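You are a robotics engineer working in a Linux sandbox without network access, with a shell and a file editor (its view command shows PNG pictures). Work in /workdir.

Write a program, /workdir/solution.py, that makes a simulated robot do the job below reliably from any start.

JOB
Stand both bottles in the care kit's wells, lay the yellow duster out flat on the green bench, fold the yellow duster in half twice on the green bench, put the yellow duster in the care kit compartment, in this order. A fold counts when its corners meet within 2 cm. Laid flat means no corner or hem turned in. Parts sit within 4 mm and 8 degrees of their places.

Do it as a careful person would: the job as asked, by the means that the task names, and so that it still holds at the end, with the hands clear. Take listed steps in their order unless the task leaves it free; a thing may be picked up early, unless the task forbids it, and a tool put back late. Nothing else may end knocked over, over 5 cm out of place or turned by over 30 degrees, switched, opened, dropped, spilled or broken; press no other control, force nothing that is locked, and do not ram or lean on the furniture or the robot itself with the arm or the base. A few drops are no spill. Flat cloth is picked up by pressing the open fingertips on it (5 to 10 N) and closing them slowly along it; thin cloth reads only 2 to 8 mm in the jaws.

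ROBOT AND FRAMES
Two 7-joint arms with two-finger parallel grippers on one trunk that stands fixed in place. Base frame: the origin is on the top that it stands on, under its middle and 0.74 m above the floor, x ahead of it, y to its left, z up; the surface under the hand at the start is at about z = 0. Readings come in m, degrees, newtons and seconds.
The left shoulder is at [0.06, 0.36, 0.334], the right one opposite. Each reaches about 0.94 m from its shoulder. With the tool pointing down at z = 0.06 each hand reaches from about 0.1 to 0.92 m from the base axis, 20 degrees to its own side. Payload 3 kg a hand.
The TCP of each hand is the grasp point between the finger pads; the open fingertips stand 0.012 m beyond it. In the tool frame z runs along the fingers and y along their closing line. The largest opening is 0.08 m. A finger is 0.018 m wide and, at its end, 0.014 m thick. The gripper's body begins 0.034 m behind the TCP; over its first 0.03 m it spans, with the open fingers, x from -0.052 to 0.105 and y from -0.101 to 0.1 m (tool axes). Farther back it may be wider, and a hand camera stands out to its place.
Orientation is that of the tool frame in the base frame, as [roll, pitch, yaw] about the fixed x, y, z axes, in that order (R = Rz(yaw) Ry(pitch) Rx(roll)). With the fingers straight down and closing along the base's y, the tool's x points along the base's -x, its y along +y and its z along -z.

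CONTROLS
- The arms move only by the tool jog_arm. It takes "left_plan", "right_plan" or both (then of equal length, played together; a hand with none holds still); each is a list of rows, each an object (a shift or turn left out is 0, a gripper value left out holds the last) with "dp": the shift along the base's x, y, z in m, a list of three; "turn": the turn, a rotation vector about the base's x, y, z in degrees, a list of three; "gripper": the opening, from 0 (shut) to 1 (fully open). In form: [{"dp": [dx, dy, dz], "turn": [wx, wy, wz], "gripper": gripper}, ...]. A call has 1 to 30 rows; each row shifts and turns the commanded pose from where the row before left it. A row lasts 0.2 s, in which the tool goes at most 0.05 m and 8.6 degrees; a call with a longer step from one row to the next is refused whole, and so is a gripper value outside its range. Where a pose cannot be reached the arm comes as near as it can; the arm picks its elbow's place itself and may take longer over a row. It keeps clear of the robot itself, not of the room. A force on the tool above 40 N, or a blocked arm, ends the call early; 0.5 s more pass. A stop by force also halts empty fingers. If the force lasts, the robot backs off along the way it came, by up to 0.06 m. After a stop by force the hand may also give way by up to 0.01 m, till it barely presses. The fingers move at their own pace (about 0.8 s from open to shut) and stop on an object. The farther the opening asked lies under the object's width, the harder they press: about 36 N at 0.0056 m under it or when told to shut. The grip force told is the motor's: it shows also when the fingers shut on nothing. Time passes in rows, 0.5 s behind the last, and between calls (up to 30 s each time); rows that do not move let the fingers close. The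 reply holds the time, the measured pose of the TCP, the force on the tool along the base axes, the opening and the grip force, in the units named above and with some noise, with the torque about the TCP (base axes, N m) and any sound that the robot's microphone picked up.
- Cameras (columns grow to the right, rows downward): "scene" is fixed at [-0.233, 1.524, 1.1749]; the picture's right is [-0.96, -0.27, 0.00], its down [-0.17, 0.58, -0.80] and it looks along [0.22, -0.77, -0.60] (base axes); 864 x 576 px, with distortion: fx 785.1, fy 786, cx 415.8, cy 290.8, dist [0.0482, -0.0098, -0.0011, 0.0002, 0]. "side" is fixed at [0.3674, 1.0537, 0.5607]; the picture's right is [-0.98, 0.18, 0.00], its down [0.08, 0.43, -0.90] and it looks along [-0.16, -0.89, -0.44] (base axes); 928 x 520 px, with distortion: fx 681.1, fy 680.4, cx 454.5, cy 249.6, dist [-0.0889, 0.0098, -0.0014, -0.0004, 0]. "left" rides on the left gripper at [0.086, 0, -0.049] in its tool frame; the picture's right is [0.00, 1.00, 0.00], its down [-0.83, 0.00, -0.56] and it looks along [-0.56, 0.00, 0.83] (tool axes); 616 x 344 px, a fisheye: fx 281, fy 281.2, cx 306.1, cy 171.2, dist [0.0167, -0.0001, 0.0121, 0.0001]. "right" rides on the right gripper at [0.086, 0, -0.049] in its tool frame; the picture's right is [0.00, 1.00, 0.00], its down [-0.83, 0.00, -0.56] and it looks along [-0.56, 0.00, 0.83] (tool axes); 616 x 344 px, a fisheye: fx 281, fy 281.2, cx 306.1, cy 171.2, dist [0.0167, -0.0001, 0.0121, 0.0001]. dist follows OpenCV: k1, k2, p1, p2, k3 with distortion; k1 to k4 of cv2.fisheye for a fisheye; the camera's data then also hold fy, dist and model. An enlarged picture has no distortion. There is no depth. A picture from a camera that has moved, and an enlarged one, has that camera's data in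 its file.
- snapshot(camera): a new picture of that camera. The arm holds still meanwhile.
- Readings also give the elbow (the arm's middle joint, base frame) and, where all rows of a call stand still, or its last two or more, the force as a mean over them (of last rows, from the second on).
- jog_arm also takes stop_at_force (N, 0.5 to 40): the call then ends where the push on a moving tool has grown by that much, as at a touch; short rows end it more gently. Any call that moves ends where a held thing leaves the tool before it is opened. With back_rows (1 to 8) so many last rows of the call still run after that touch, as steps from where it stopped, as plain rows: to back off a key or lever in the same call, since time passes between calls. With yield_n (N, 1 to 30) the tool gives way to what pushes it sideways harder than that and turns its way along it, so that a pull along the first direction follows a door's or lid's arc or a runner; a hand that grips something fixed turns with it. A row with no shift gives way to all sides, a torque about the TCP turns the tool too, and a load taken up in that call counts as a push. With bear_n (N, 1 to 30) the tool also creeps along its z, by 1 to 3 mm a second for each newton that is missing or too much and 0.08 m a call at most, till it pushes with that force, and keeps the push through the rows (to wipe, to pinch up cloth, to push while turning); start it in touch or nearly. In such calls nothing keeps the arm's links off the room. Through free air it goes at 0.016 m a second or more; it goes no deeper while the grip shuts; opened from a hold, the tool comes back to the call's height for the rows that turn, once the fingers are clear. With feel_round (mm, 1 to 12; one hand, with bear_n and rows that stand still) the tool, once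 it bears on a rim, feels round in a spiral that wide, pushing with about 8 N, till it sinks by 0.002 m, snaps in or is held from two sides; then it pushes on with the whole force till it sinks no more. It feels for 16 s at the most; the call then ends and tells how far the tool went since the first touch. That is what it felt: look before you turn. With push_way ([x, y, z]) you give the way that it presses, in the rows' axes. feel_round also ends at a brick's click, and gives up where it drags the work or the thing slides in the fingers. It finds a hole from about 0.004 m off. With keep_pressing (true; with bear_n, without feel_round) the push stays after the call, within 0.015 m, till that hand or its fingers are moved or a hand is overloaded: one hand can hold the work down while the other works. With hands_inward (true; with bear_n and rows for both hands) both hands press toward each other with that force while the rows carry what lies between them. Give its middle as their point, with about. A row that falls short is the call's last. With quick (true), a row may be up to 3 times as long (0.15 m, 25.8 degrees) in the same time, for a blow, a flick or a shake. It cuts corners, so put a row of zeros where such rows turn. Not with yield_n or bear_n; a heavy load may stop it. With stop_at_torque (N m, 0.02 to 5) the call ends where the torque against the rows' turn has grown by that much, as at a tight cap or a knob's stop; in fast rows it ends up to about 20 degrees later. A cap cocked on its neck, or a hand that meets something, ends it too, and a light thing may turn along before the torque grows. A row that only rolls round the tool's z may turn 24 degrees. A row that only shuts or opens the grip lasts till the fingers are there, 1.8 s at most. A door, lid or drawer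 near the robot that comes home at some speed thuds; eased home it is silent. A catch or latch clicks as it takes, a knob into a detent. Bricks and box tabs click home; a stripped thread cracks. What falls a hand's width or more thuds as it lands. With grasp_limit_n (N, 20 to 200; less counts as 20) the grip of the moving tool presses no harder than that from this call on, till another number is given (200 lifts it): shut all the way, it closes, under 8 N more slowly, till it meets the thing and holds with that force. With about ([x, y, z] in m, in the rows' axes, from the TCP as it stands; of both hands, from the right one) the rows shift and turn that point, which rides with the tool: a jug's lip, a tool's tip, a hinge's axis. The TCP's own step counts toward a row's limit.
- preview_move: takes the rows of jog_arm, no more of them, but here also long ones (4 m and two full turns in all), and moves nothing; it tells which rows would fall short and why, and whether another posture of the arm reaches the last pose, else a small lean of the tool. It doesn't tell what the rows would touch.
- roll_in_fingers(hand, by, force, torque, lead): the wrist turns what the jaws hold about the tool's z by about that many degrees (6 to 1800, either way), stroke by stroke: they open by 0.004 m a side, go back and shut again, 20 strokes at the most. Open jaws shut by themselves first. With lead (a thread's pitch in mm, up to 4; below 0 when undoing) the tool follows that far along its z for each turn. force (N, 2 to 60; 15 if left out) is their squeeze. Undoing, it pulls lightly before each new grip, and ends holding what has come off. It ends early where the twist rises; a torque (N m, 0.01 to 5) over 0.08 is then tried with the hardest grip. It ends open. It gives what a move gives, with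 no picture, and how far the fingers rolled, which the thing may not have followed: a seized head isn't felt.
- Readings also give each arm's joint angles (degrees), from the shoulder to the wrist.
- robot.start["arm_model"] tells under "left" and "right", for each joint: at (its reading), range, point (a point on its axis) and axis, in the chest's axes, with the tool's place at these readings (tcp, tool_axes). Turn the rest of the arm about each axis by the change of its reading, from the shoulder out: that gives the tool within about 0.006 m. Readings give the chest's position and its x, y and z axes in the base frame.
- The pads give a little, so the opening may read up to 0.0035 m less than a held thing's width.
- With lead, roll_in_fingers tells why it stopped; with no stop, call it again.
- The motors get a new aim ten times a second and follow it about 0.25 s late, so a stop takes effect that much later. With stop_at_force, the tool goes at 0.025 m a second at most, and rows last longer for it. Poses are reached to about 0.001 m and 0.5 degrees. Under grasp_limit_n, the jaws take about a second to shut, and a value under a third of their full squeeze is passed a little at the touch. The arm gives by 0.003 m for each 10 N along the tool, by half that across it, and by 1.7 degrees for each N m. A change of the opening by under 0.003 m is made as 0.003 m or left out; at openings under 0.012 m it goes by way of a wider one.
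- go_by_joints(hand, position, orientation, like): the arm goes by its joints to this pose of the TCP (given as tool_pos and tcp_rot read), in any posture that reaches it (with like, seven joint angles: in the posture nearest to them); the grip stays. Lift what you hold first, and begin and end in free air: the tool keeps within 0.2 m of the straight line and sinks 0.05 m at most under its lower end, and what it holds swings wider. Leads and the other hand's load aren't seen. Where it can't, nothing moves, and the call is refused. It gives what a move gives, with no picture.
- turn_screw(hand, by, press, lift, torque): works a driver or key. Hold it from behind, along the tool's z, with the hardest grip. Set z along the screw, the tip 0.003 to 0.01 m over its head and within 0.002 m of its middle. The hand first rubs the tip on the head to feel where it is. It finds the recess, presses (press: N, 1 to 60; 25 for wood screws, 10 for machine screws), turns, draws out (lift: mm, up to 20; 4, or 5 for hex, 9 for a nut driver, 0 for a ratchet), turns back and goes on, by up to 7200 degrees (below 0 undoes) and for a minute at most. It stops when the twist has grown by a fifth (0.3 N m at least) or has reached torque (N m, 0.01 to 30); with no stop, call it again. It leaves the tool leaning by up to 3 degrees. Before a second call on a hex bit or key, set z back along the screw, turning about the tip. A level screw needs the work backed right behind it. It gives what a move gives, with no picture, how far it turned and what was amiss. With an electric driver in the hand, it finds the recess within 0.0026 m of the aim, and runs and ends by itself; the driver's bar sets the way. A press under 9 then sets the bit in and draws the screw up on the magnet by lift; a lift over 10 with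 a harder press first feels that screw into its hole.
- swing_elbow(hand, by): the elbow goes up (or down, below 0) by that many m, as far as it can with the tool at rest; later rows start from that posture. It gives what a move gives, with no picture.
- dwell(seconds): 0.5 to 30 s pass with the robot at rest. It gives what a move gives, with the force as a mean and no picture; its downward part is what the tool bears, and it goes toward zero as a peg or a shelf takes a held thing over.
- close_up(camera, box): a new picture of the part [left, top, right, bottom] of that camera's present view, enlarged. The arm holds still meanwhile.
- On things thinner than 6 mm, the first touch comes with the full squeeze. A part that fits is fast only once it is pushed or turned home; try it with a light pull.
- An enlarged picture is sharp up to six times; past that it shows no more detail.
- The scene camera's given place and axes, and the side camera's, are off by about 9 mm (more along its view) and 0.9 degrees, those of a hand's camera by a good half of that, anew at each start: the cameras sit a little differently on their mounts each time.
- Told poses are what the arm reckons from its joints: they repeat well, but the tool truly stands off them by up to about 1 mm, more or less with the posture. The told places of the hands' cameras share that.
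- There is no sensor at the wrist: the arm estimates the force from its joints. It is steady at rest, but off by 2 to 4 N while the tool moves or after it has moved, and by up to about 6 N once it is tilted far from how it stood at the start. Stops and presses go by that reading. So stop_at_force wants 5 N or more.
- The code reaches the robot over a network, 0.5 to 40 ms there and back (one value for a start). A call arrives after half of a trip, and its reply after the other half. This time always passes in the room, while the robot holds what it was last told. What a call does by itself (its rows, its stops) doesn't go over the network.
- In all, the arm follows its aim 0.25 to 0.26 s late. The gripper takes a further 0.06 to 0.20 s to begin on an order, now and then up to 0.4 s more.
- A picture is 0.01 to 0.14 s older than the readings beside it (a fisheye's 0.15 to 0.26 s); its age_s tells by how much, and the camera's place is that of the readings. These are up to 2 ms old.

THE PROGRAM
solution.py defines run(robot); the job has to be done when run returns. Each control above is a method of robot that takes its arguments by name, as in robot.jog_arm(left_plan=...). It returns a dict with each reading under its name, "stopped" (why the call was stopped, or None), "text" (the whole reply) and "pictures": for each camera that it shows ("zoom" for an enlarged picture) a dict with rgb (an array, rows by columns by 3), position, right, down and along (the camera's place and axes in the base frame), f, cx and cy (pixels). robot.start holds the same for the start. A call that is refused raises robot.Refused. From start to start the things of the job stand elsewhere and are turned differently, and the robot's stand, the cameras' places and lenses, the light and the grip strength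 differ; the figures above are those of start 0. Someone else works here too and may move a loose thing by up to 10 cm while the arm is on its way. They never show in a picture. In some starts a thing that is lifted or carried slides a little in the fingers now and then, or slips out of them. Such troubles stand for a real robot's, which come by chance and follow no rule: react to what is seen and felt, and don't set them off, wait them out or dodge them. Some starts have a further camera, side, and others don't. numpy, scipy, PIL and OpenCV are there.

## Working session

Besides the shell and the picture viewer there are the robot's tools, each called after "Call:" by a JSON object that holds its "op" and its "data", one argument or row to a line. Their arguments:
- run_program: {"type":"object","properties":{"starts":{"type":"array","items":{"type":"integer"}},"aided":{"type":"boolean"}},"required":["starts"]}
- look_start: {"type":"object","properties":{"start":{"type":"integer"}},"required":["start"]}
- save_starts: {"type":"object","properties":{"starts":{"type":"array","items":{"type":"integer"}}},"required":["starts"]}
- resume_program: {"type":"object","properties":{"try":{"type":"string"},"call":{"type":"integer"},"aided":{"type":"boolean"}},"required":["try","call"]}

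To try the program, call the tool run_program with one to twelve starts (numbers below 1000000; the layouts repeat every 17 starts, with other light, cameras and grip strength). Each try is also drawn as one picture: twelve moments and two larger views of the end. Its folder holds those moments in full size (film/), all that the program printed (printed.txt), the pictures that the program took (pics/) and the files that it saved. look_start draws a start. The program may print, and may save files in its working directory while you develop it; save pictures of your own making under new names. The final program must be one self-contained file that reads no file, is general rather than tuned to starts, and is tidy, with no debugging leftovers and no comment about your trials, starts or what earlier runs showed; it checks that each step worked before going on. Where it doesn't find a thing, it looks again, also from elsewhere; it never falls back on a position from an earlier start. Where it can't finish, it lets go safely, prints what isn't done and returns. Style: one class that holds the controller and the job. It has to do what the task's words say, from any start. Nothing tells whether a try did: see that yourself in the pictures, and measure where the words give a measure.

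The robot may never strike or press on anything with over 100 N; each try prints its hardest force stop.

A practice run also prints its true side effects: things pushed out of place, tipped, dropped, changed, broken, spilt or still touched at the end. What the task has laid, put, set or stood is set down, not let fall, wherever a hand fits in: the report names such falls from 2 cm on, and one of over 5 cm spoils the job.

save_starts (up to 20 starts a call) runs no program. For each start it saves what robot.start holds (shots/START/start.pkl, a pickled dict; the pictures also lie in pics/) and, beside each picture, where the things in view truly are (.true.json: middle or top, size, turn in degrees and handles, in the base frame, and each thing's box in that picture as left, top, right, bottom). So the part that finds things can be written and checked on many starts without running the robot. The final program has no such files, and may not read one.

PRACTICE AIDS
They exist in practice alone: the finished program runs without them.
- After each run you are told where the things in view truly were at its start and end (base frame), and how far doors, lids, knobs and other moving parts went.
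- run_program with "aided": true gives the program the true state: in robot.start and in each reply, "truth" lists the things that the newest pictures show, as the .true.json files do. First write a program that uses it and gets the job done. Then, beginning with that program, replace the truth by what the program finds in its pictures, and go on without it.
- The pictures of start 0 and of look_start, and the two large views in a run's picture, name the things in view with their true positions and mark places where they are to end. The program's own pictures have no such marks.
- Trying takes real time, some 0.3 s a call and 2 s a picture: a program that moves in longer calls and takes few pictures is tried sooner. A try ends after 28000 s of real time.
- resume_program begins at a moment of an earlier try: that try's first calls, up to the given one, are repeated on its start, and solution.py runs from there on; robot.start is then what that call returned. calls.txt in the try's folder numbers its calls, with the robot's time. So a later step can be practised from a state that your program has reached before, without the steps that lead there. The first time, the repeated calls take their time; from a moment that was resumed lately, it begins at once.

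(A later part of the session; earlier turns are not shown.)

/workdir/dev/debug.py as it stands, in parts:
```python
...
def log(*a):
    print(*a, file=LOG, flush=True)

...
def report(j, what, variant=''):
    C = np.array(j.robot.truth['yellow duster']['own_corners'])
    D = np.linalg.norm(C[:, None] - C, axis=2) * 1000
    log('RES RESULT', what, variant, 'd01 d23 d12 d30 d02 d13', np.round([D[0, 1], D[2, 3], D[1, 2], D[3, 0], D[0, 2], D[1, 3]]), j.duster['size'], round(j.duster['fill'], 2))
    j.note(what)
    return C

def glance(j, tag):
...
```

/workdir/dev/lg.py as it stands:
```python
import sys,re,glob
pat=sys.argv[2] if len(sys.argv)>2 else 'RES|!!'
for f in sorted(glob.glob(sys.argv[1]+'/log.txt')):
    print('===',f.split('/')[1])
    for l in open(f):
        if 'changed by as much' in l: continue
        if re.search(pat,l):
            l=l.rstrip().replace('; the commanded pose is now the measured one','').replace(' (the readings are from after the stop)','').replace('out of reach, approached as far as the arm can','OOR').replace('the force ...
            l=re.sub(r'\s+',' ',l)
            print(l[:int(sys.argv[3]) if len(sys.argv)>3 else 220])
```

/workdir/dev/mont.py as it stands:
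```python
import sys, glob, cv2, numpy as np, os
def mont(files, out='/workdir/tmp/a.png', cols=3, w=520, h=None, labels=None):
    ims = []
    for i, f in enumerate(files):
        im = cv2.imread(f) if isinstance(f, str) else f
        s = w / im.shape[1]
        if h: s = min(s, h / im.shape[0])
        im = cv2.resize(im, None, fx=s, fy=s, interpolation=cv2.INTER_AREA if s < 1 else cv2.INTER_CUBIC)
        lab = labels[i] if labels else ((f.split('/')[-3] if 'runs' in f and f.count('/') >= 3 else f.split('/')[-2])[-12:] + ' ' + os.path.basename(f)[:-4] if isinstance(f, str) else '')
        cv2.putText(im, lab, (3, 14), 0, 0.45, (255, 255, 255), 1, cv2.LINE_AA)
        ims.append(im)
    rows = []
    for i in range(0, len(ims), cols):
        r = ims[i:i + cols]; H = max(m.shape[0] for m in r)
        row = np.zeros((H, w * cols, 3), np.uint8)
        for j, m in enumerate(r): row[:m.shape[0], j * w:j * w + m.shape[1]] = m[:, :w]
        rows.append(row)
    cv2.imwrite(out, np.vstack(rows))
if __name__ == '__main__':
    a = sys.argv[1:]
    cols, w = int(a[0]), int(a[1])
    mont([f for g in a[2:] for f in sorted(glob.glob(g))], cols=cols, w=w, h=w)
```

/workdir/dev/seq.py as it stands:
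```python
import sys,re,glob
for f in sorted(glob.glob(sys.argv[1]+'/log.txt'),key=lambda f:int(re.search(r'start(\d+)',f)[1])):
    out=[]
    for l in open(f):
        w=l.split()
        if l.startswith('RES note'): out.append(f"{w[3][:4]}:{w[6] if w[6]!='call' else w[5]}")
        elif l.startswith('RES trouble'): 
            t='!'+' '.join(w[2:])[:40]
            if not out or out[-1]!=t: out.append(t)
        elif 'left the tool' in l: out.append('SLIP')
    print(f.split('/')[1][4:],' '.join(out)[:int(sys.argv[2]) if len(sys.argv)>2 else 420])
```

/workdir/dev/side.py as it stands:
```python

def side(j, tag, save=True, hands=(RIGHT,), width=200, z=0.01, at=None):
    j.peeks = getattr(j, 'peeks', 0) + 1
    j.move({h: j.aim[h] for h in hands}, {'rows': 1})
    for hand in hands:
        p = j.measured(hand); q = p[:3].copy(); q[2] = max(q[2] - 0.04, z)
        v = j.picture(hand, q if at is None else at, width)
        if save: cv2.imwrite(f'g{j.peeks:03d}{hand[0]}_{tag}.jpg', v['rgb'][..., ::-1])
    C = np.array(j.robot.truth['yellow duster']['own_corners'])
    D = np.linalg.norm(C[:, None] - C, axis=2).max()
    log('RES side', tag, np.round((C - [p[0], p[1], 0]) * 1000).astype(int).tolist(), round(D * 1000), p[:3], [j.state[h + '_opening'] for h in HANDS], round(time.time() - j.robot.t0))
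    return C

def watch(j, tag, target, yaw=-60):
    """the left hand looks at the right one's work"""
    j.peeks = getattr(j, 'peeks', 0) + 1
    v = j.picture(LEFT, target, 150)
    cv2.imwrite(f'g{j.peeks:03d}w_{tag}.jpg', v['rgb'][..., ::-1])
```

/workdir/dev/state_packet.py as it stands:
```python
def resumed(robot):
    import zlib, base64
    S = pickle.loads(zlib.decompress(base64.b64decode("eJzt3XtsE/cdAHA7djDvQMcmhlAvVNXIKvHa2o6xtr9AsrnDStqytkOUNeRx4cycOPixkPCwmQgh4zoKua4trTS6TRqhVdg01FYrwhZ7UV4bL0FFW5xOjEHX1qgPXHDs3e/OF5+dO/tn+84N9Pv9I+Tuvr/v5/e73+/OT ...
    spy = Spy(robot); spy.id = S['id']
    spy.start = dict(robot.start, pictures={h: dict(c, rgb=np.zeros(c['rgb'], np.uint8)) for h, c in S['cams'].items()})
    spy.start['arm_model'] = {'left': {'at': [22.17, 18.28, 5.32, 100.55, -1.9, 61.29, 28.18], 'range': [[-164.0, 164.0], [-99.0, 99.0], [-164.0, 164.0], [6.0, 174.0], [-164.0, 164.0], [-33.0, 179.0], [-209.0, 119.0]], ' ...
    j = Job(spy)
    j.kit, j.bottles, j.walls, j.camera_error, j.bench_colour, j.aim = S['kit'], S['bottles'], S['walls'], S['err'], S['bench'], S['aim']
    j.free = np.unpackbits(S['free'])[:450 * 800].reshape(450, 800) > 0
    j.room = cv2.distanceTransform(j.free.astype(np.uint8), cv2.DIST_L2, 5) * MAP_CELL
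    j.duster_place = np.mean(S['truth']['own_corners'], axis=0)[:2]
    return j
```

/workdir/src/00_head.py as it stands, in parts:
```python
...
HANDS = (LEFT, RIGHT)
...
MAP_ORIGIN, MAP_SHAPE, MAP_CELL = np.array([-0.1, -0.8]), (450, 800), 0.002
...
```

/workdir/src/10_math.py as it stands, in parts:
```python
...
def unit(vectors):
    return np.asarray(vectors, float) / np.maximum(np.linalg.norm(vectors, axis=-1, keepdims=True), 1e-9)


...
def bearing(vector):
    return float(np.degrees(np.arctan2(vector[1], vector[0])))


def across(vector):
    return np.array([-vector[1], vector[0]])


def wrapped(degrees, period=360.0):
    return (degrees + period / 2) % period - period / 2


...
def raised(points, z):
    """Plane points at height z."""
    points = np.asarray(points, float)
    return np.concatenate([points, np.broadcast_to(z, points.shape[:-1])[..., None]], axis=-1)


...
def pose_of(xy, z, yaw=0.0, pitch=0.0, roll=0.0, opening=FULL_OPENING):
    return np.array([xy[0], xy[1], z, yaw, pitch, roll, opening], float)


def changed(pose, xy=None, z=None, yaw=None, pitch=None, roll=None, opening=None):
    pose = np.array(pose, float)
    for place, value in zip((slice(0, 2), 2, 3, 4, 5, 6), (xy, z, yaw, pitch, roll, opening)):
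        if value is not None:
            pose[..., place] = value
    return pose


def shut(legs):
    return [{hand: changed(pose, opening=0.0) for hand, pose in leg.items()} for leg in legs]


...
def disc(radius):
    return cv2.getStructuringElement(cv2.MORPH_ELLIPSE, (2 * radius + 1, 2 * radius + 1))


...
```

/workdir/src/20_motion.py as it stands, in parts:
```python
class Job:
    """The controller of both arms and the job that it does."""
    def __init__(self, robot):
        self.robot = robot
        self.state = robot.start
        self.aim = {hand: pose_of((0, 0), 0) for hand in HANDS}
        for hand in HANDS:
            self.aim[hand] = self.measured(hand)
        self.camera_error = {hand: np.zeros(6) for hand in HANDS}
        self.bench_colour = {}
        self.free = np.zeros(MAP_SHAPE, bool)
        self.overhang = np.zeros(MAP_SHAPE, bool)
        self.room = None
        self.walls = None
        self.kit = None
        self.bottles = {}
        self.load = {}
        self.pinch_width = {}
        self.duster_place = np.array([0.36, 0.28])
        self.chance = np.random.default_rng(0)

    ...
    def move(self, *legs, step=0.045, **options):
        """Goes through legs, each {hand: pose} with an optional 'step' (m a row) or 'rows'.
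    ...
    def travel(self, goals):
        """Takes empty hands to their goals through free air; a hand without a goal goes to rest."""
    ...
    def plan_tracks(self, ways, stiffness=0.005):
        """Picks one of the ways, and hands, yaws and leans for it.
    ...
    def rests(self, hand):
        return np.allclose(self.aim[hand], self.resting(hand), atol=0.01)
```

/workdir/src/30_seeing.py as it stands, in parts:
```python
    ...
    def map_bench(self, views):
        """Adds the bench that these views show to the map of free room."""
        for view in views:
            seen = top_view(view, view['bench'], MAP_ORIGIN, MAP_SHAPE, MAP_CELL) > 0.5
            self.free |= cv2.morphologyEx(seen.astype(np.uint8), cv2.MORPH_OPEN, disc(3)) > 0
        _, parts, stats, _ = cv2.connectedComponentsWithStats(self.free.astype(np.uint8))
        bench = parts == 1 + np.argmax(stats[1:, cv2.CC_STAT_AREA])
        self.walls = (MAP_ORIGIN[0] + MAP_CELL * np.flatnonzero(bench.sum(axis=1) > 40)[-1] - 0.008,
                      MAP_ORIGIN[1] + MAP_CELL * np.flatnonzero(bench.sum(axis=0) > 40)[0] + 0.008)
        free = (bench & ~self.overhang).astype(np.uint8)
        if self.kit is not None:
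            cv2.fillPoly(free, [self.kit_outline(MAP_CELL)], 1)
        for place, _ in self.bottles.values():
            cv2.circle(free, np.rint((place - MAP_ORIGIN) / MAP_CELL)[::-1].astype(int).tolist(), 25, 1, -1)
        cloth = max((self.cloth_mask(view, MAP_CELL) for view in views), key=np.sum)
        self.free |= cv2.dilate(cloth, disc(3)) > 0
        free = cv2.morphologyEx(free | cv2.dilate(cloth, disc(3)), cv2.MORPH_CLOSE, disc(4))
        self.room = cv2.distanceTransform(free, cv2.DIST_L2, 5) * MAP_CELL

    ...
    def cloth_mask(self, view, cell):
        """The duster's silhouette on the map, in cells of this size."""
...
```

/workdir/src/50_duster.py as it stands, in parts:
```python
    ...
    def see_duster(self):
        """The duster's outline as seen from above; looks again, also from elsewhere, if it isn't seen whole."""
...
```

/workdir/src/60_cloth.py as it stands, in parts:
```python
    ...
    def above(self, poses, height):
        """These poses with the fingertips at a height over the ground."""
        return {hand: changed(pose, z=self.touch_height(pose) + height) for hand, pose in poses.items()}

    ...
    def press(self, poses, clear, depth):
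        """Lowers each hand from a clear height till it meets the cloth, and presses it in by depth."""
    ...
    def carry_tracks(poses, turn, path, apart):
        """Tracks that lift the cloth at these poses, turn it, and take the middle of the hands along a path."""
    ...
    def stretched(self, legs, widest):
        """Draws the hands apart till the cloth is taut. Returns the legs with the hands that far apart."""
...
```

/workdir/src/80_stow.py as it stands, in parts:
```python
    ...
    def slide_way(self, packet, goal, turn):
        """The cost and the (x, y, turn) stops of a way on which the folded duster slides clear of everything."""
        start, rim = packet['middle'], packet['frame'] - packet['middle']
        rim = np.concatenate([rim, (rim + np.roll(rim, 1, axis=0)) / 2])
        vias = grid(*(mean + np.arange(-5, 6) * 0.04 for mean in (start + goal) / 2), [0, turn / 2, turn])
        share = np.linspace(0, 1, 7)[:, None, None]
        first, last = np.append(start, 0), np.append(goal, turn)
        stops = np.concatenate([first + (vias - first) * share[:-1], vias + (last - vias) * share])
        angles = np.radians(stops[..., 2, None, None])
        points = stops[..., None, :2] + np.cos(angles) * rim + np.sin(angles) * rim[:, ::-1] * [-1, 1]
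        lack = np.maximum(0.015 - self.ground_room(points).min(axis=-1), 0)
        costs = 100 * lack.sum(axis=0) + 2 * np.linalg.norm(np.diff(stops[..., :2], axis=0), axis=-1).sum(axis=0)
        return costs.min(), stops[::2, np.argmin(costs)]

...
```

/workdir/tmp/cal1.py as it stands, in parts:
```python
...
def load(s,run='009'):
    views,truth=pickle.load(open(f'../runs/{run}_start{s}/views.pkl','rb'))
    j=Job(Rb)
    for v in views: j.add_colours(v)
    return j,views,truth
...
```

View /workdir/tmp/a.png

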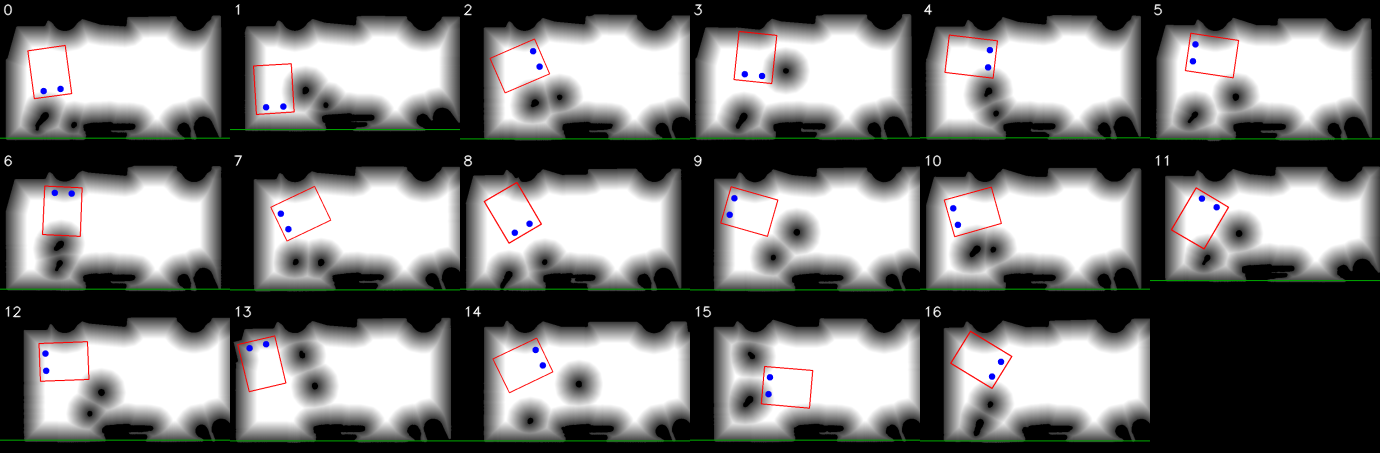

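```bash
cd /workdir; for r in 008 009 010 011 012 013 017; do for f in runs/${r}_start*/log.txt; do [ -f $f ] && grep -h "RES MOVED" $f | python3 -c "
import sys,re,numpy as np
out=[]
for l in sys.stdin:
    m=re.match(r'RES MOVED (.*?) (\[.*?\]) (\[.*?\])(.*)',l); a,b=np.array(eval(m[2])),np.array(eval(m[3]))
    if 'bottle' in m[1] and (a[2]>0.0495 and 'yellow' in m[1] or b[2]>0.0505 and 'yellow' in m[1] or 'white' in m[1] and (a[2]>0.058 or b[2]>0.058)): continue
    out.append(f'{m[1].split()[0]} {m[1].split()[-1]} {np.linalg.norm(a-b):.3f} z{b[2]}')
if out: print('$f'.split('/')[1], out[:5])
"; done; done 2>/dev/null | head -50; grep -h "side effects" runs/017_start*/printed.txt | head -3; python3 dev/seq.py 'runs/017_start*' 330
```

```text
013_start0 ['black nut 0.048 z0.004', 'steel washer 0.048 z0.009', 'black nut 0.048 z0.004', 'steel washer 0.048 z0.009', 'black nut 0.048 z0.004']
013_start1 ['black nut 0.048 z0.004', 'steel washer 0.048 z0.009', 'black nut 0.048 z0.004', 'steel washer 0.048 z0.009', 'black nut 0.048 z0.004']
013_start11 ['black nut 0.048 z0.004', 'black nut 0.048 z0.004', 'black nut 0.048 z0.004', 'black nut 0.048 z0.004', 'black nut 0.048 z0.004']
013_start13 ['black nut 0.048 z0.004', 'black nut 0.048 z0.004', 'black nut 0.048 z0.004', 'black nut 0.048 z0.004', 'black nut 0.048 z0.004']
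013_start2 ['black nut 0.048 z0.004', 'black nut 0.048 z0.004', 'steel washer 0.048 z0.009', 'steel washer 0.048 z0.009', 'black nut 0.096 z0.004']
013_start3 ['black nut 0.048 z0.004', 'steel washer 0.048 z0.009', 'black nut 0.048 z0.004', 'black nut 0.096 z0.004', 'steel washer 0.048 z0.009']
013_start4 ['black nut 0.048 z0.004', 'black nut 0.048 z0.004', 'steel washer 0.048 z0.009', 'steel washer 0.048 z0.009', 'black nut 0.096 z0.004']
013_start5 ['steel washer 0.048 z0.009', 'steel washer 0.048 z0.009', 'steel washer 0.048 z0.009', 'steel washer 0.048 z0.009', 'steel washer 0.048 z0.009']
013_start6 ['black nut 0.048 z0.004', 'black nut 0.048 z0.004', 'steel washer 0.048 z0.009', 'steel washer 0.048 z0.009', 'black nut 0.096 z0.004']
013_start7 ['white bottle 0.006 z0.057', 'black nut 0.048 z0.004', 'black nut 0.048 z0.004', 'black nut 0.048 z0.004', 'steel washer 0.048 z0.009']
013_start9 ['black nut 0.048 z0.004', 'steel washer 0.048 z0.009', 'black nut 0.048 z0.004', 'steel washer 0.048 z0.009', 'black nut 0.048 z0.004']
017_start0 ['black nut 0.048 z0.004', 'steel washer 0.048 z0.009', 'black nut 0.048 z0.004', 'steel washer 0.048 z0.009', 'black nut 0.048 z0.004']
017_start1 ['black nut 0.048 z0.004', 'steel washer 0.048 z0.009', 'black nut 0.048 z0.004', 'steel washer 0.048 z0.009', 'black nut 0.048 z0.004']
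017_start12 ['yellow bottle 0.004 z0.049', 'white bottle 0.005 z0.057', 'white bottle 0.230 z0.02', 'black nut 0.048 z0.004', 'black nut 0.048 z0.004']
017_start15 ['black nut 0.048 z0.004', 'steel washer 0.048 z0.009', 'black nut 0.048 z0.004', 'black nut 0.096 z0.004', 'black nut 0.048 z0.004']
017_start16 ['black nut 0.048 z0.004', 'steel washer 0.048 z0.009', 'black nut 0.048 z0.004', 'steel washer 0.048 z0.009', 'black nut 0.048 z0.004']
017_start3 ['black nut 0.048 z0.004', 'steel washer 0.048 z0.009', 'black nut 0.048 z0.004', 'black nut 0.096 z0.004', 'steel washer 0.048 z0.009']
017_start4 ['black nut 0.048 z0.004', 'steel washer 0.048 z0.009', 'black nut 0.048 z0.004', 'black nut 0.096 z0.004', 'black nut 0.048 z0.004']
017_start5 ['white bottle 0.145 z0.02', 'white bottle 0.015 z0.02', 'white bottle 0.077 z0.02', 'steel washer 0.048 z0.009', 'steel washer 0.048 z0.009']
017_start6 ['white bottle 0.004 z0.057', 'black nut 0.048 z0.004', 'steel washer 0.048 z0.009', 'black nut 0.048 z0.004', 'black nut 0.096 z0.004']
017_start8 ['black nut 0.048 z0.004', 'black nut 0.048 z0.004', 'black nut 0.048 z0.004', 'steel washer 0.048 z0.009', 'black nut 0.048 z0.004']
start0 hang:0.15 tips:0.24 hem:0.31 hem:0.62 hang:0.51 tips:0.3 hang:0.42 tips:0.32 hem:0.49 hang:0.47 tips:0.28 hem:0.41 hang:0.46 tips:0.3 hang:0.39 tips:0.28 hang:0.43 tips:0.34 hang:0.5 tips:0.25
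start1 SLIP hang:0.18 hem:0.33 !the arms are in each other's way
start3 hang:0.16 tips:0.27 hem:0.53 corn:0.75 SLIP !a move fell short: out of reach hang:0.34 tips:0.46 hang:0.46 tips:0.32 hem:0.47 !a move fell short: out of reach hang:0.24 tips:0.32 hem:0.39 hang:0.17 tips:0.23 hang:0.37 tips:0.24 hang:0.38 tips:0.23 hang:0.45
start4 hang:0.17 tips:0.25 hang:0.3 tips:0.24 hem:0.29 hem:0.5 fram:0.87 fram:0.78 corn:0.75 fram:0.71 fram:0.72 fram:0.73 hem:0.71 !a move fell short: out of reach hem:0.71 !a move fell short: out of reach hem:0.71 !a move fell short: out of reach hem:0.71 !a move fell short: out of reach hem:0.71 !a move fell short: out of reach hem:
start5 SLIP SLIP !the white polish bottle is not in its we hang:0.15 tips:0.3 hem:0.43 hang:0.17 tips:0.27 hem:0.31 hang:0.37 tips:0.26 hem:0.33 corn:0.63 hang:0.22 tips:0.25 hem:0.5 !a move fell short: out of reach hang:0.27 tips:0.22 hem:0.58
start6 SLIP SLIP hang:0.17 tips:0.25 hem:0.38 corn:0.89 FLAT:0.98 fold:0.98 F1:0.47 corn:0.47 hem:0.53 SLIP hem:0.57 hem:0.53 corn:0.57 hang:0.26 tips:0.26 hang:0.25 tips:0.28 hem:0.3
start8 hang:0.18 tips:0.37 corn:0.49 corn:0.92 corn:0.9 corn:0.95 FLAT:1.0 fold:1.0 F1:0.45 corn:0.45 corn:0.53 hang:0.19 tips:0.31 hem:0.27 hem:0.29 !a move fell short: out of reach hem:0.29 !a move fell short: out of reach hem:0.29 !a move fell short: out of reach hem:0.29 hang:0.28 tips:0.27
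start10 hang:0.18 tips:0.3 hem:0.42 hang:0.28 tips:0.46 hem:0.46 hem:0.42 hang:0.45 tips:0.45 hem:0.43 hang:0.25 tips:0.28 hang:0.26 tips:0.32 hang:0.36 tips:0.36 hang:0.4 tips:0.26 hem:0.44
start11 hang:0.17 hem:0.4 hang:0.39 tips:0.31 hem:0.38 fram:0.9 corn:0.87 fram:0.9 corn:0.95 fram:0.89 corn:0.86 corn:0.99 FLAT:0.97 fold:0.97 F1:0.46 corn:0.46
start12 SLIP SLIP SLIP !the white polish bottle is not in its we hang:0.16 tips:0.26 hang:0.28 tips:0.3 hem:0.52 hem:0.5 hang:0.22 tips:0.36 hem:0.33 hang:0.23 hang:0.2 tips:0.24 hang:0.5 tips:0.27 hem:0.48 hem:0.23 hem:0.45
start15 hang:0.19 hang:0.2 tips:0.24 hem:0.47 fram:0.75 hem:0.77 corn:0.8 hem:0.87 hem:0.75 hem:0.79 fram:0.8 corn:0.82 fram:0.84 fram:0.83 fram:0.71 corn:0.7
start16 hang:0.16 tips:0.28 hem:0.43 hang:0.22 tips:0.37 hang:0.38 tips:0.25 hem:0.49 corn:0.83 corn:0.96 fram:0.96 corn:0.95 FLAT:1.0 fold:1.0 F1:0.49 corn:0.49 corn:0.55 hem:0.53
```

```bash
cd /workdir; for s in 5 6 12; do echo == $s; grep -n -B1 "left the tool\|MOVED.*bottle\|RES trouble\|RES check" runs/017_start$s/log.txt | grep -v "^--\|nut\|washer" | head -22 | sed 's/; the commanded pose.*//; s/F=\[[^]]*\]//' | cut -c1-170; done; python3 - <<'E'
import json
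for s in (0,5):
    t=json.load(open(f'/workdir/shots/{s}/pics/000_scene.true.json'))
    t=t if isinstance(t,list) else t.get('things',t)
    print([(x['name'],x.get('centre'),x.get('size')) for x in t if 'nut' in x['name'] or 'washer' in x['name']][:3])
E
```

```text
== 5
18-  #17 jog_arm rt=66 t=25.3 | r15 [0.2643, -0.4653, 0.1321]  o=0.02 g=20.8
19:RES MOVED yellow oil bottle [0.595, -0.47, 0.049] [0.265, -0.465, 0.087] 0
22-  #19 jog_arm rt=72 t=26.5 | r3 [0.208, -0.4667, 0.1324]  o=0.02 g=21.0
23:RES MOVED yellow oil bottle [0.265, -0.465, 0.087] [0.209, -0.467, 0.087] 0
25-  !! stopped in row 7 (right hand): the force on the tool changed by as much as was asked
26:RES MOVED yellow oil bottle [0.209, -0.467, 0.087] [0.209, -0.467, 0.054] 0
29-  #22 close_up rt=81 t=None
30:RES check yellow oil bottle [0.001 0.001]
35-  #27 jog_arm rt=97 t=37.4 | r13 [0.4699, -0.283, 0.1468]  o=0.0 g=16.6
36:  !! stopped in row 4 (right hand): the held thing left the tool
44-  #35 jog_arm rt=117 t=47.2 | r13 [0.4327, -0.3472, 0.1473]  o=0.0 g=16.4
45:  !! stopped in row 7 (right hand): the held thing left the tool
46:RES MOVED white polish bottle [0.498, -0.243, 0.057] [0.426, -0.363, 0.02] 90
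47-  #36 jog_arm rt=119 t=49.0 | r4 [0.4482, -0.3533, 0.1943]  o=0.04 g=0.1
48:RES MOVED white polish bottle [0.426, -0.363, 0.02] [0.438, -0.372, 0.02] 90
53-  #41 jog_arm rt=130 t=53.8 | r4 [0.448, -0.3404, 0.1094]  o=0.0599 g=0.0
54:RES MOVED white polish bottle [0.438, -0.372, 0.02] [0.412, -0.444, 0.02] 90
74-  #61 jog_arm rt=171 t=77.5 | r4 [0.4279, -0.4144, 0.1564]  o=0.0596 g=0.1
75:RES trouble the white polish bottle is not in its well
551-  !! None ['left hand out of reach, approached as far as the arm can: row 2 (row 2: the arm would meet the other arm; short by 0.014 m and 0.0 degrees)'] q=[103.5, -2
552:RES trouble a move fell short: out of reach
== 6
18-  #17 jog_arm rt=65 t=23.3 | r17 [0.5618, -0.3726, 0.1319]  o=0.0 g=31.5
19:  !! stopped in row 4 (right hand): the held thing left the tool
27-  #25 jog_arm rt=90 t=36.5 | r17 [0.2334, -0.2735, 0.1313]  o=0.0196 g=41.0
28:RES MOVED yellow oil bottle [0.581, -0.388, 0.049] [0.234, -0.274, 0.086] 1
31-  #27 jog_arm rt=96 t=37.7 | r3 [0.1957, -0.3186, 0.1312]  o=0.0196 g=41.2
32:RES MOVED yellow oil bottle [0.234, -0.274, 0.086] [0.197, -0.319, 0.086] 1
34-  !! stopped in row 7 (right hand): the force on the tool changed by as much as was asked
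35:RES MOVED yellow oil bottle [0.197, -0.319, 0.086] [0.197, -0.319, 0.054] 0
38-  #30 close_up rt=106 t=None
39:RES check yellow oil bottle [ 0.002 -0.001]
44-  #35 jog_arm rt=118 t=48.8 | r11 [0.4101, -0.3897, 0.1466]  o=0.0 g=31.9
45:  !! stopped in row 5 (right hand): the held thing left the tool
46:RES MOVED white polish bottle [0.478, -0.383, 0.057] [0.474, -0.384, 0.057] 0
54-  #43 jog_arm rt=139 t=60.8 | r11 [0.2508, -0.405, 0.1472]  o=0.02 g=41.1
55:RES MOVED white polish bottle [0.474, -0.385, 0.057] [0.251, -0.404, 0.094] 1
58-  #45 jog_arm rt=143 t=62.0 | r3 [0.1935, -0.4164, 0.1474]  o=0.02 g=41.0
59:RES MOVED white polish bottle [0.251, -0.404, 0.094] [0.194, -0.415, 0.094] 1
61-  !! stopped in row 7 (right hand): the force on the tool changed by as much as was asked
62:RES MOVED white polish bottle [0.194, -0.415, 0.094] [0.194, -0.415, 0.062] 1
65-  #48 close_up rt=153 t=None
66:RES check white polish bottle [-0.  0.]
356-  #187 jog_arm rt=1060 t=311.5 | r4 [0.2368, -0.0486, 0.0139]  o=0.0 g=30.2
== 12
18-  #17 jog_arm rt=64 t=22.2 | r17 [0.5559, -0.2403, 0.1321]  o=0.0 g=33.7
19:  !! stopped in row 4 (right hand): the held thing left the tool
20:RES MOVED yellow oil bottle [0.579, -0.22, 0.049] [0.579, -0.224, 0.049] 0
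28-  #25 jog_arm rt=93 t=34.7 | r17 [0.2979, -0.4577, 0.132]  o=0.0198 g=43.8
29:RES MOVED yellow oil bottle [0.579, -0.224, 0.049] [0.299, -0.457, 0.087] 1
32-  #27 jog_arm rt=98 t=36.0 | r3 [0.2467, -0.467, 0.1321]  o=0.0198 g=44.0
33:RES MOVED yellow oil bottle [0.299, -0.457, 0.087] [0.248, -0.467, 0.087] 1
35-  !! stopped in row 7 (right hand): the force on the tool changed by as much as was asked
36:RES MOVED yellow oil bottle [0.248, -0.467, 0.087] [0.248, -0.466, 0.054] 1
39-  #30 close_up rt=108 t=None
40:RES check yellow oil bottle [ 0.    -0.001]
45-  #35 jog_arm rt=122 t=47.5 | r15 [0.4459, -0.2149, 0.1469]  o=0.0 g=34.4
46:  !! stopped in row 5 (right hand): the held thing left the tool
47:RES MOVED white polish bottle [0.462, -0.155, 0.057] [0.463, -0.16, 0.057] 0
55-  #43 jog_arm rt=147 t=59.3 | r15 [0.3865, -0.4467, 0.1471]  o=0.0 g=34.5
56:  !! stopped in row 14 (right hand): the held thing left the tool
57:RES MOVED white polish bottle [0.463, -0.16, 0.057] [0.485, -0.386, 0.02] 90
72-  #58 close_up rt=180 t=None
73:RES trouble the white polish bottle is not in its well
[]
[]
```

```bash
cd /workdir; cat tmp/st.py | cut -c1-220; rm -f tmp/a.png; python3 dev/mont.py 8 175 'runs/017_start15/n*.jpg' 'runs/017_start11/n0[1-9].jpg' 'runs/017_start11/n1[0-3].jpg' 'runs/017_start0/n0*.jpg' 'runs/017_start0/n1[0-9].jpg'
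```

```text
import sys,pickle,time
sys.path.insert(0,'/workdir')
exec(open('/workdir/src/00_head.py').read()+open('/workdir/src/10_math.py').read())
def sweep(views, mid, half=0.2, cell=0.001, zs=np.arange(-0.004,0.0301,0.001), win=3.0, hp=2.0):
    o=mid-half; n=int(2*half/cell); S=[]
    G=[np.log(v['rgb'].astype(np.float32)[...,:2].mean(2)+4) for v in views]
    G=[blurred(g,0.6)-blurred(g,hp) for g in G]
    G=[g/np.sqrt(blurred(g*g,3)+1e-5) for g in G]
    for z in zs:
        T=[top_view(v,g,o,(n,n),cell,z) for v,g in zip(views,G)]
        s=0;k=0
        for a,b in itertools.combinations(range(len(T)),2):
            s=s+T[a]*T[b];k+=1
        S.append(blurred(s/k,win))
    S=np.array(S); i=np.clip(S.argmax(0),1,len(zs)-2)
    a,b,c=(np.take_along_axis(S,(i+k)[None],0)[0] for k in(-1,0,1))
    h=zs[i]+(zs[1]-zs[0])*np.clip(0.5*(a-c)/np.minimum(a-2*b+c,-1e-6),-1,1)
    return h,b,o
if __name__=='__main__':
    rows=[]
    for tag in ('flat','f1','f2','hang'):
        d=pickle.load(open(f'runs/018_start13/s_{tag}.pkl','rb'))
        C=np.array(d['truth']['own_corners']); 
        V=d['views']
        yellow=(V[0]['rgb'][...,2].astype(float)<0.5*V[0]['rgb'][...,0])
        mid=on_level(V[0],[[V[0]['rgb'].shape[1]/2,V[0]['rgb'].shape[0]/2]],0)[0]
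        print(tag,C,mid,[v['place'] for v in V])
        row=[]
        for sel in ((1,2),(0,1,2),(3,4)):
            t=time.time();h,b,o=sweep([V[i] for i in sel],mid); print(time.time()-t, np.median(b))
            im=cv2.applyColorMap(np.clip((h+0.002)/0.02*255,0,255).astype(np.uint8),cv2.COLORMAP_TURBO)
            row.append(im)
        row.insert(0,np.clip(top_view(V[0],V[0]['rgb'],o,(400,400),0.001,0.002),0,255).astype(np.uint8)[...,::-1])
        rows.append(np.hstack(row))
    cv2.imwrite('tmp/a.png',np.vstack(rows))
```

View /workdir/tmp/a.png

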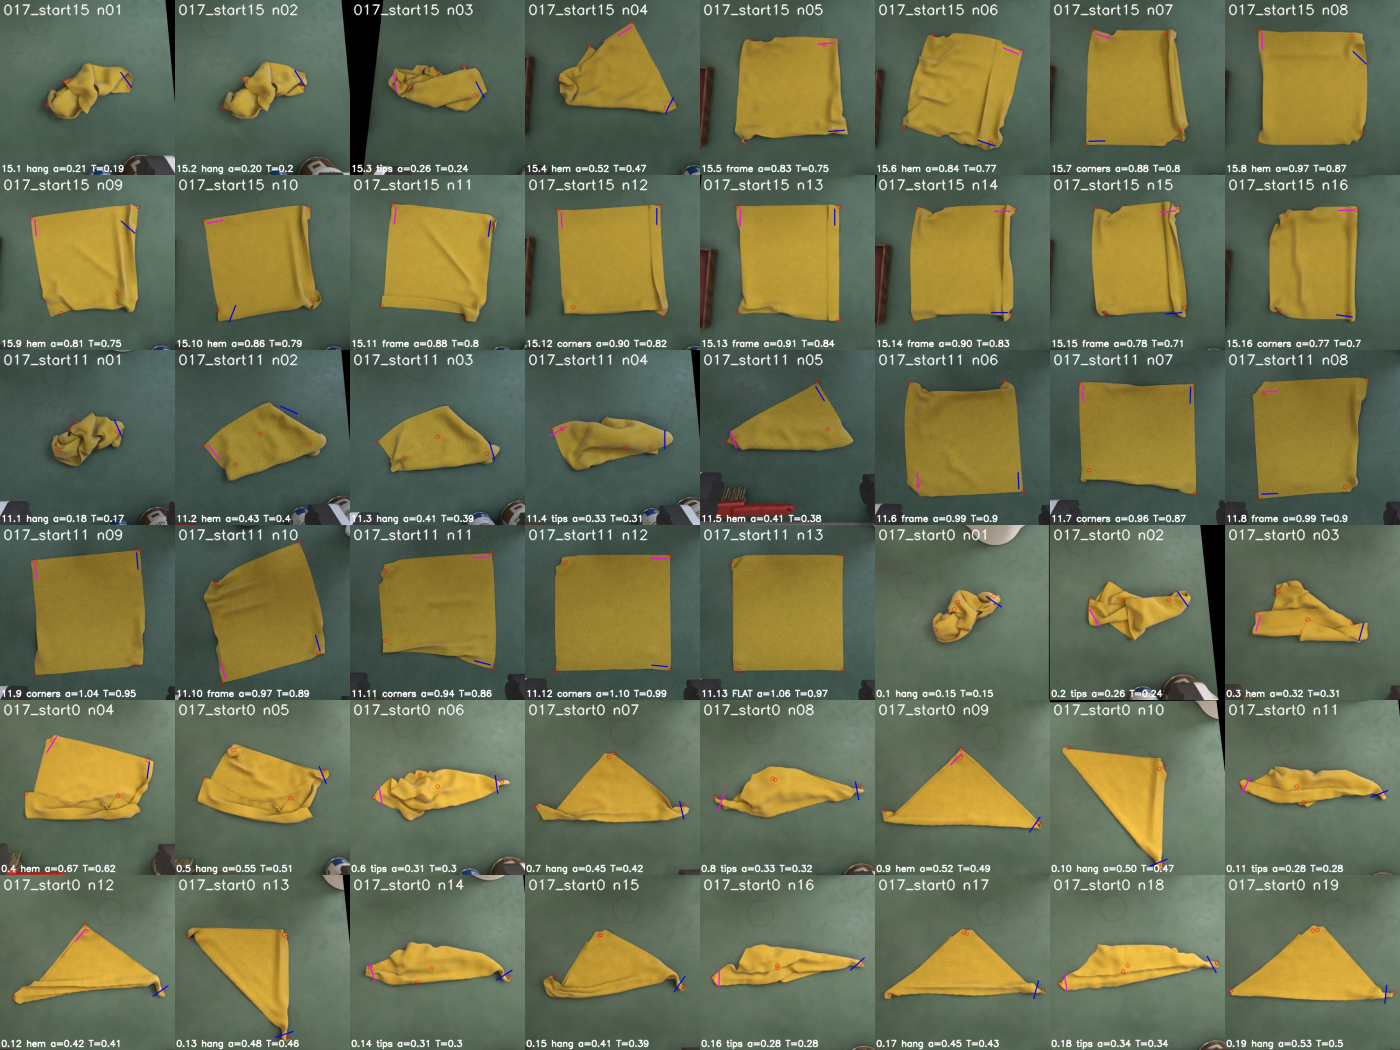

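```bash
cd /workdir; python3 - <<'E'
s=open('src/30_seeing.py').read()
s=s.replace('''            self.free |= cv2.morphologyEx(seen.astype(np.uint8), cv2.MORPH_OPEN, disc(3)) > 0
        _, parts, stats, _ = cv2.connectedComponentsWithStats(self.free.astype(np.uint8))''','''            self.free |= cv2.morphologyEx(seen.astype(np.uint8), cv2.MORPH_OPEN, disc(3))
        for place, _ in self.bottles.values():
            cv2.circle(self.free, np.rint((place - MAP_ORIGIN) / MAP_CELL)[::-1].astype(int).tolist(), 25, 1, -1)
        self.free |= cv2.dilate(max((self.cloth_mask(view, MAP_CELL) for view in views), key=np.sum), disc(3))
        _, parts, stats, _ = cv2.connectedComponentsWithStats(self.free)''')
a=s.index("        for place, _ in self.bottles.values():\n            cv2.circle(free"); b=s.index("        self.room = cv2")
s=s[:a]+"        free = cv2.morphologyEx(free, cv2.MORPH_CLOSE, disc(4))\n"+s[b:]
open('src/30_seeing.py','w').write(s)
s=open('src/20_motion.py').read().replace("self.free = np.zeros(MAP_SHAPE, bool)","self.free = np.zeros(MAP_SHAPE, np.uint8)"); open('src/20_motion.py','w').write(s)
for f in ('dev/state_flat.py','dev/state_strip.py','dev/state_packet.py','dev/mkstate.py'):
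    s=open(f).read().replace(".reshape(450, 800) > 0",".reshape(450, 800)\n    j.free = cv2.morphologyEx(j.free, cv2.MORPH_CLOSE, disc(14))"); open(f,'w').write(s)
s=open('src/80_stow.py').read().replace("rim = np.concatenate([rim, (rim + np.roll(rim, 1, axis=0)) / 2])","rim = np.concatenate([rim, rim / 3, (rim + np.roll(rim, 1, axis=0)) / 2])"); open('src/80_stow.py','w').write(s)
E
cat > dev/e_land.py <<'E'
Job.glance = lambda j, tag: side(j, tag, hands=[h for h in HANDS if not j.rests(h)][-1:], save=tag in ('pinched', 'laid'), width=200)

def glide(end, forward, length, travel):
    return [raised(end - forward * back, z) for back, z in (
        (travel, length + 0.06), (travel, length + 0.025), (travel - 0.1, length - 0.005),
        (0.45 * travel, 0.6 * length), (0.08, 0.07), (0.035, 0.028), (0, 0.024))]

def trial(j, kind, forward):
    d = j.see_duster(); report(j, kind)
    q = d['quad']; order = np.argsort(-(q @ forward))[:2]
    poses = []
    for k in order:
        tip = min(d['outline'], key=lambda p: np.linalg.norm(p - q[k])); other = q[order[order != k][0]]
        along = unit(other - q[k]); inward = across(along) * np.sign(across(along) @ -forward)
        if kind == 'beak':
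            diag = unit(along + inward); poses.append(pose_of(tip + 0.021 * diag, 0.014, bearing(diag), opening=0.064))
        elif kind == 'side':
            poses.append(pose_of(q[k] + 0.016 * along + 0.012 * inward, 0.014, bearing(inward), opening=0.04))
        elif kind == 'wide':
            poses.append(pose_of(q[k] + 0.03 * along + 0.012 * inward, 0.014, bearing(inward), opening=0.044))
    line = poses[0][:2] - poses[1][:2]; apart = np.linalg.norm(line)
    turn = wrapped(-bearing(line), 180)
    end = np.array([0.39, 0.08]) + forward * 0.19
    cost, _, legs = j.plan_tracks([(0, j.carry_tracks(poses, turn, glide(end, forward, 0.29, 0.4), apart), [0, 0])])
    log('RES cost', cost)
    j.travel(j.above(legs[0], 0.04))
    pressed = j.press(legs[0], 0.012, 0.001 if kind == 'beak' else 0.002)
    j.move(*({h: changed(p, opening=p[6] * s) for h, p in pressed.items()} for s in (0.75, 0.5, 0.33, 0)), {'rows': 2})
    j.glance('pinched')
    j.move(*shut(legs[1:5]))
    legs = j.stretched(shut(legs[5:]), 0.32)
    j.move(*legs, step=0.035)
    j.glance('laid')
    pressed = j.press({h: j.aim[h] for h in HANDS}, 0.008, 0.001)
    j.move(*({h: changed(p, opening=o) for h, p in pressed.items()} for o in (0.016, 0.032, 0.048)), {'rows': 1}, {h: changed(p, z=0.1, opening=0.048) for h, p in pressed.items()})
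    j.duster_place = end - forward * 0.14

def run(robot):
    j = resumed(robot)
    for kind, f in (('beak', -1), ('beak', 1), ('side', -1), ('side', 1), ('wide', -1)):
        trial(j, kind, np.array([0.0, f]))
    j.see_duster(); report(j, 'end')
E
dev/build.sh dev/state_flat.py dev/side.py dev/e_land.py
```

```text
1664 solution.py
```

Call:
{"op": "resume_program", "data": {
  "try": "013_start13",
  "call": 176,
  "aided": true
}}

```text
start 13: the program crashed; ended at 375 s after 37 calls; force stops 0; side effects: none; picture: runs/060_start13/film.png
truly, at the start (base frame, m): wooden care kit middle [0.302, -0.543, 0.015], turned -167.0 degrees; white polish bottle middle [0.425, -0.246, 0.057], turned 151.0 degrees; yellow oil bottle middle [0.258, -0.317, 0.049], turned -66.0 degrees; yellow duster middle [0.426, 0.201, 0.023], its own corners [[0.376, 0.192, 0.001], [0.466, 0.11, 0.001], [0.397, 0.157, 0.022], [0.382, 0.324, 0.001]], 18% lying open; green bench top [0.338, -0.09, 0.0], turned 90.0 degrees; care kit compartment top [0.333, -0.536, 0.005], turned -167.0 degrees; hand brush middle [0.67, -0.11, 0.039], turned -86.0 degrees; small enamel tin middle [0.675, 0.3, 0.036], turned -120.0 degrees; wood stain tin middle [0.66, 0.41, 0.059], turned -80.0 degrees
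truly, at the end (base frame, m): wooden care kit middle [0.304, -0.544, 0.015], turned -167.0 degrees; white polish bottle middle [0.217, -0.612, 0.062], turned 151.0 degrees; yellow oil bottle middle [0.196, -0.52, 0.054], turned -76.0 degrees; yellow duster middle [0.366, 0.278, 0.015], its own corners [[0.536, 0.304, 0.001], [0.258, 0.271, 0.001], [0.233, 0.212, 0.014], [0.495, 0.274, 0.022]], 21% lying open; green bench top [0.338, -0.09, 0.0], turned 90.0 degrees; care kit compartment top [0.335, -0.537, 0.005], turned -167.0 degrees; wood stain tin middle [0.66, 0.41, 0.059], turned -80.0 degrees; small enamel tin middle [0.675, 0.3, 0.036], turned -120.0 degrees; hand brush middle [0.67, -0.11, 0.039], turned -86.0 degrees
Traceback (most recent call last):
  File "solution.py", line 1663, in run
    trial(j, kind, np.array([0.0, f]))
    ~~~~~^^^^^^^^^^^^^^^^^^^^^^^^^^^^^
  File "solution.py", line 1648, in trial
    j.travel(j.above(legs[0], 0.04))
    ~~~~~~~~^^^^^^^^^^^^^^^^^^^^^^^^
  File "solution.py", line 500, in travel
    raise Trouble('a hand does not get to its place')
<run_path>.Trouble: a hand does not get to its place
```

```bash
cd /workdir; python3 dev/lg.py 'runs/060_start*' 'RES (side pinched|cost|stretch|note)|!!' 170 | head -40; rm -f tmp/a.png; python3 dev/mont.py 6 230 'runs/060_start13/n*.jpg' 'runs/060_start13/g*.jpg'
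```

```text
=== 060_start13
RES note 1 beak 0 1.102 1.0 call 3 rt 4
RES cost 5.358320699407206
RES side pinched [[23, 290, 1], [-295, 283, 1], [-270, 2, 19], [0, 0, 22]] 411 [ 0.532 -0.076 0.013] [0.0032, 0.0023] 47
RES stretch 0.277 0.272 [3.2, 2.3, 1.3] [-6.3, -1.7, -1.3]
 !! None ['left hand OOR: row 4 (row 4: the arm would meet the other arm; short by 0.004 m and 2.0 degrees)'] q=[38.5, -46.3, -22.7, 158.8, -0.3, 91.3, -109.2] [49.2, 35.
 !! None ['left hand OOR: row 2 (row 2: the arm would meet the other arm; short by 0.022 m and 0.0 degrees)'] q=[33.2, -40.2, -19.5, 164.7, 1.2, 81.0, -114.8] [49.1, 40.3
 !! None ['left hand OOR: row 4 (row 4: the arm would meet the other arm; short by 0.004 m and 0.0 degrees)'] q=[33.3, -38.3, -20.1, 166.1, 1.0, 77.8, -115.5] [49.1, 40.3
 !! row 5 (left hand): the arm was blocked (arm near the other arm) [] q=[33.4, -37.7, -20.2, 165.9, 0.8, 76.8, -115.9] [32.8, 50.0, 25.5, 81.1, -16.6, 37.2, 104.4]
RES note 2 beak 0 0.224 0.21 call 27 rt 117
RES cost 4.502917581057548
```

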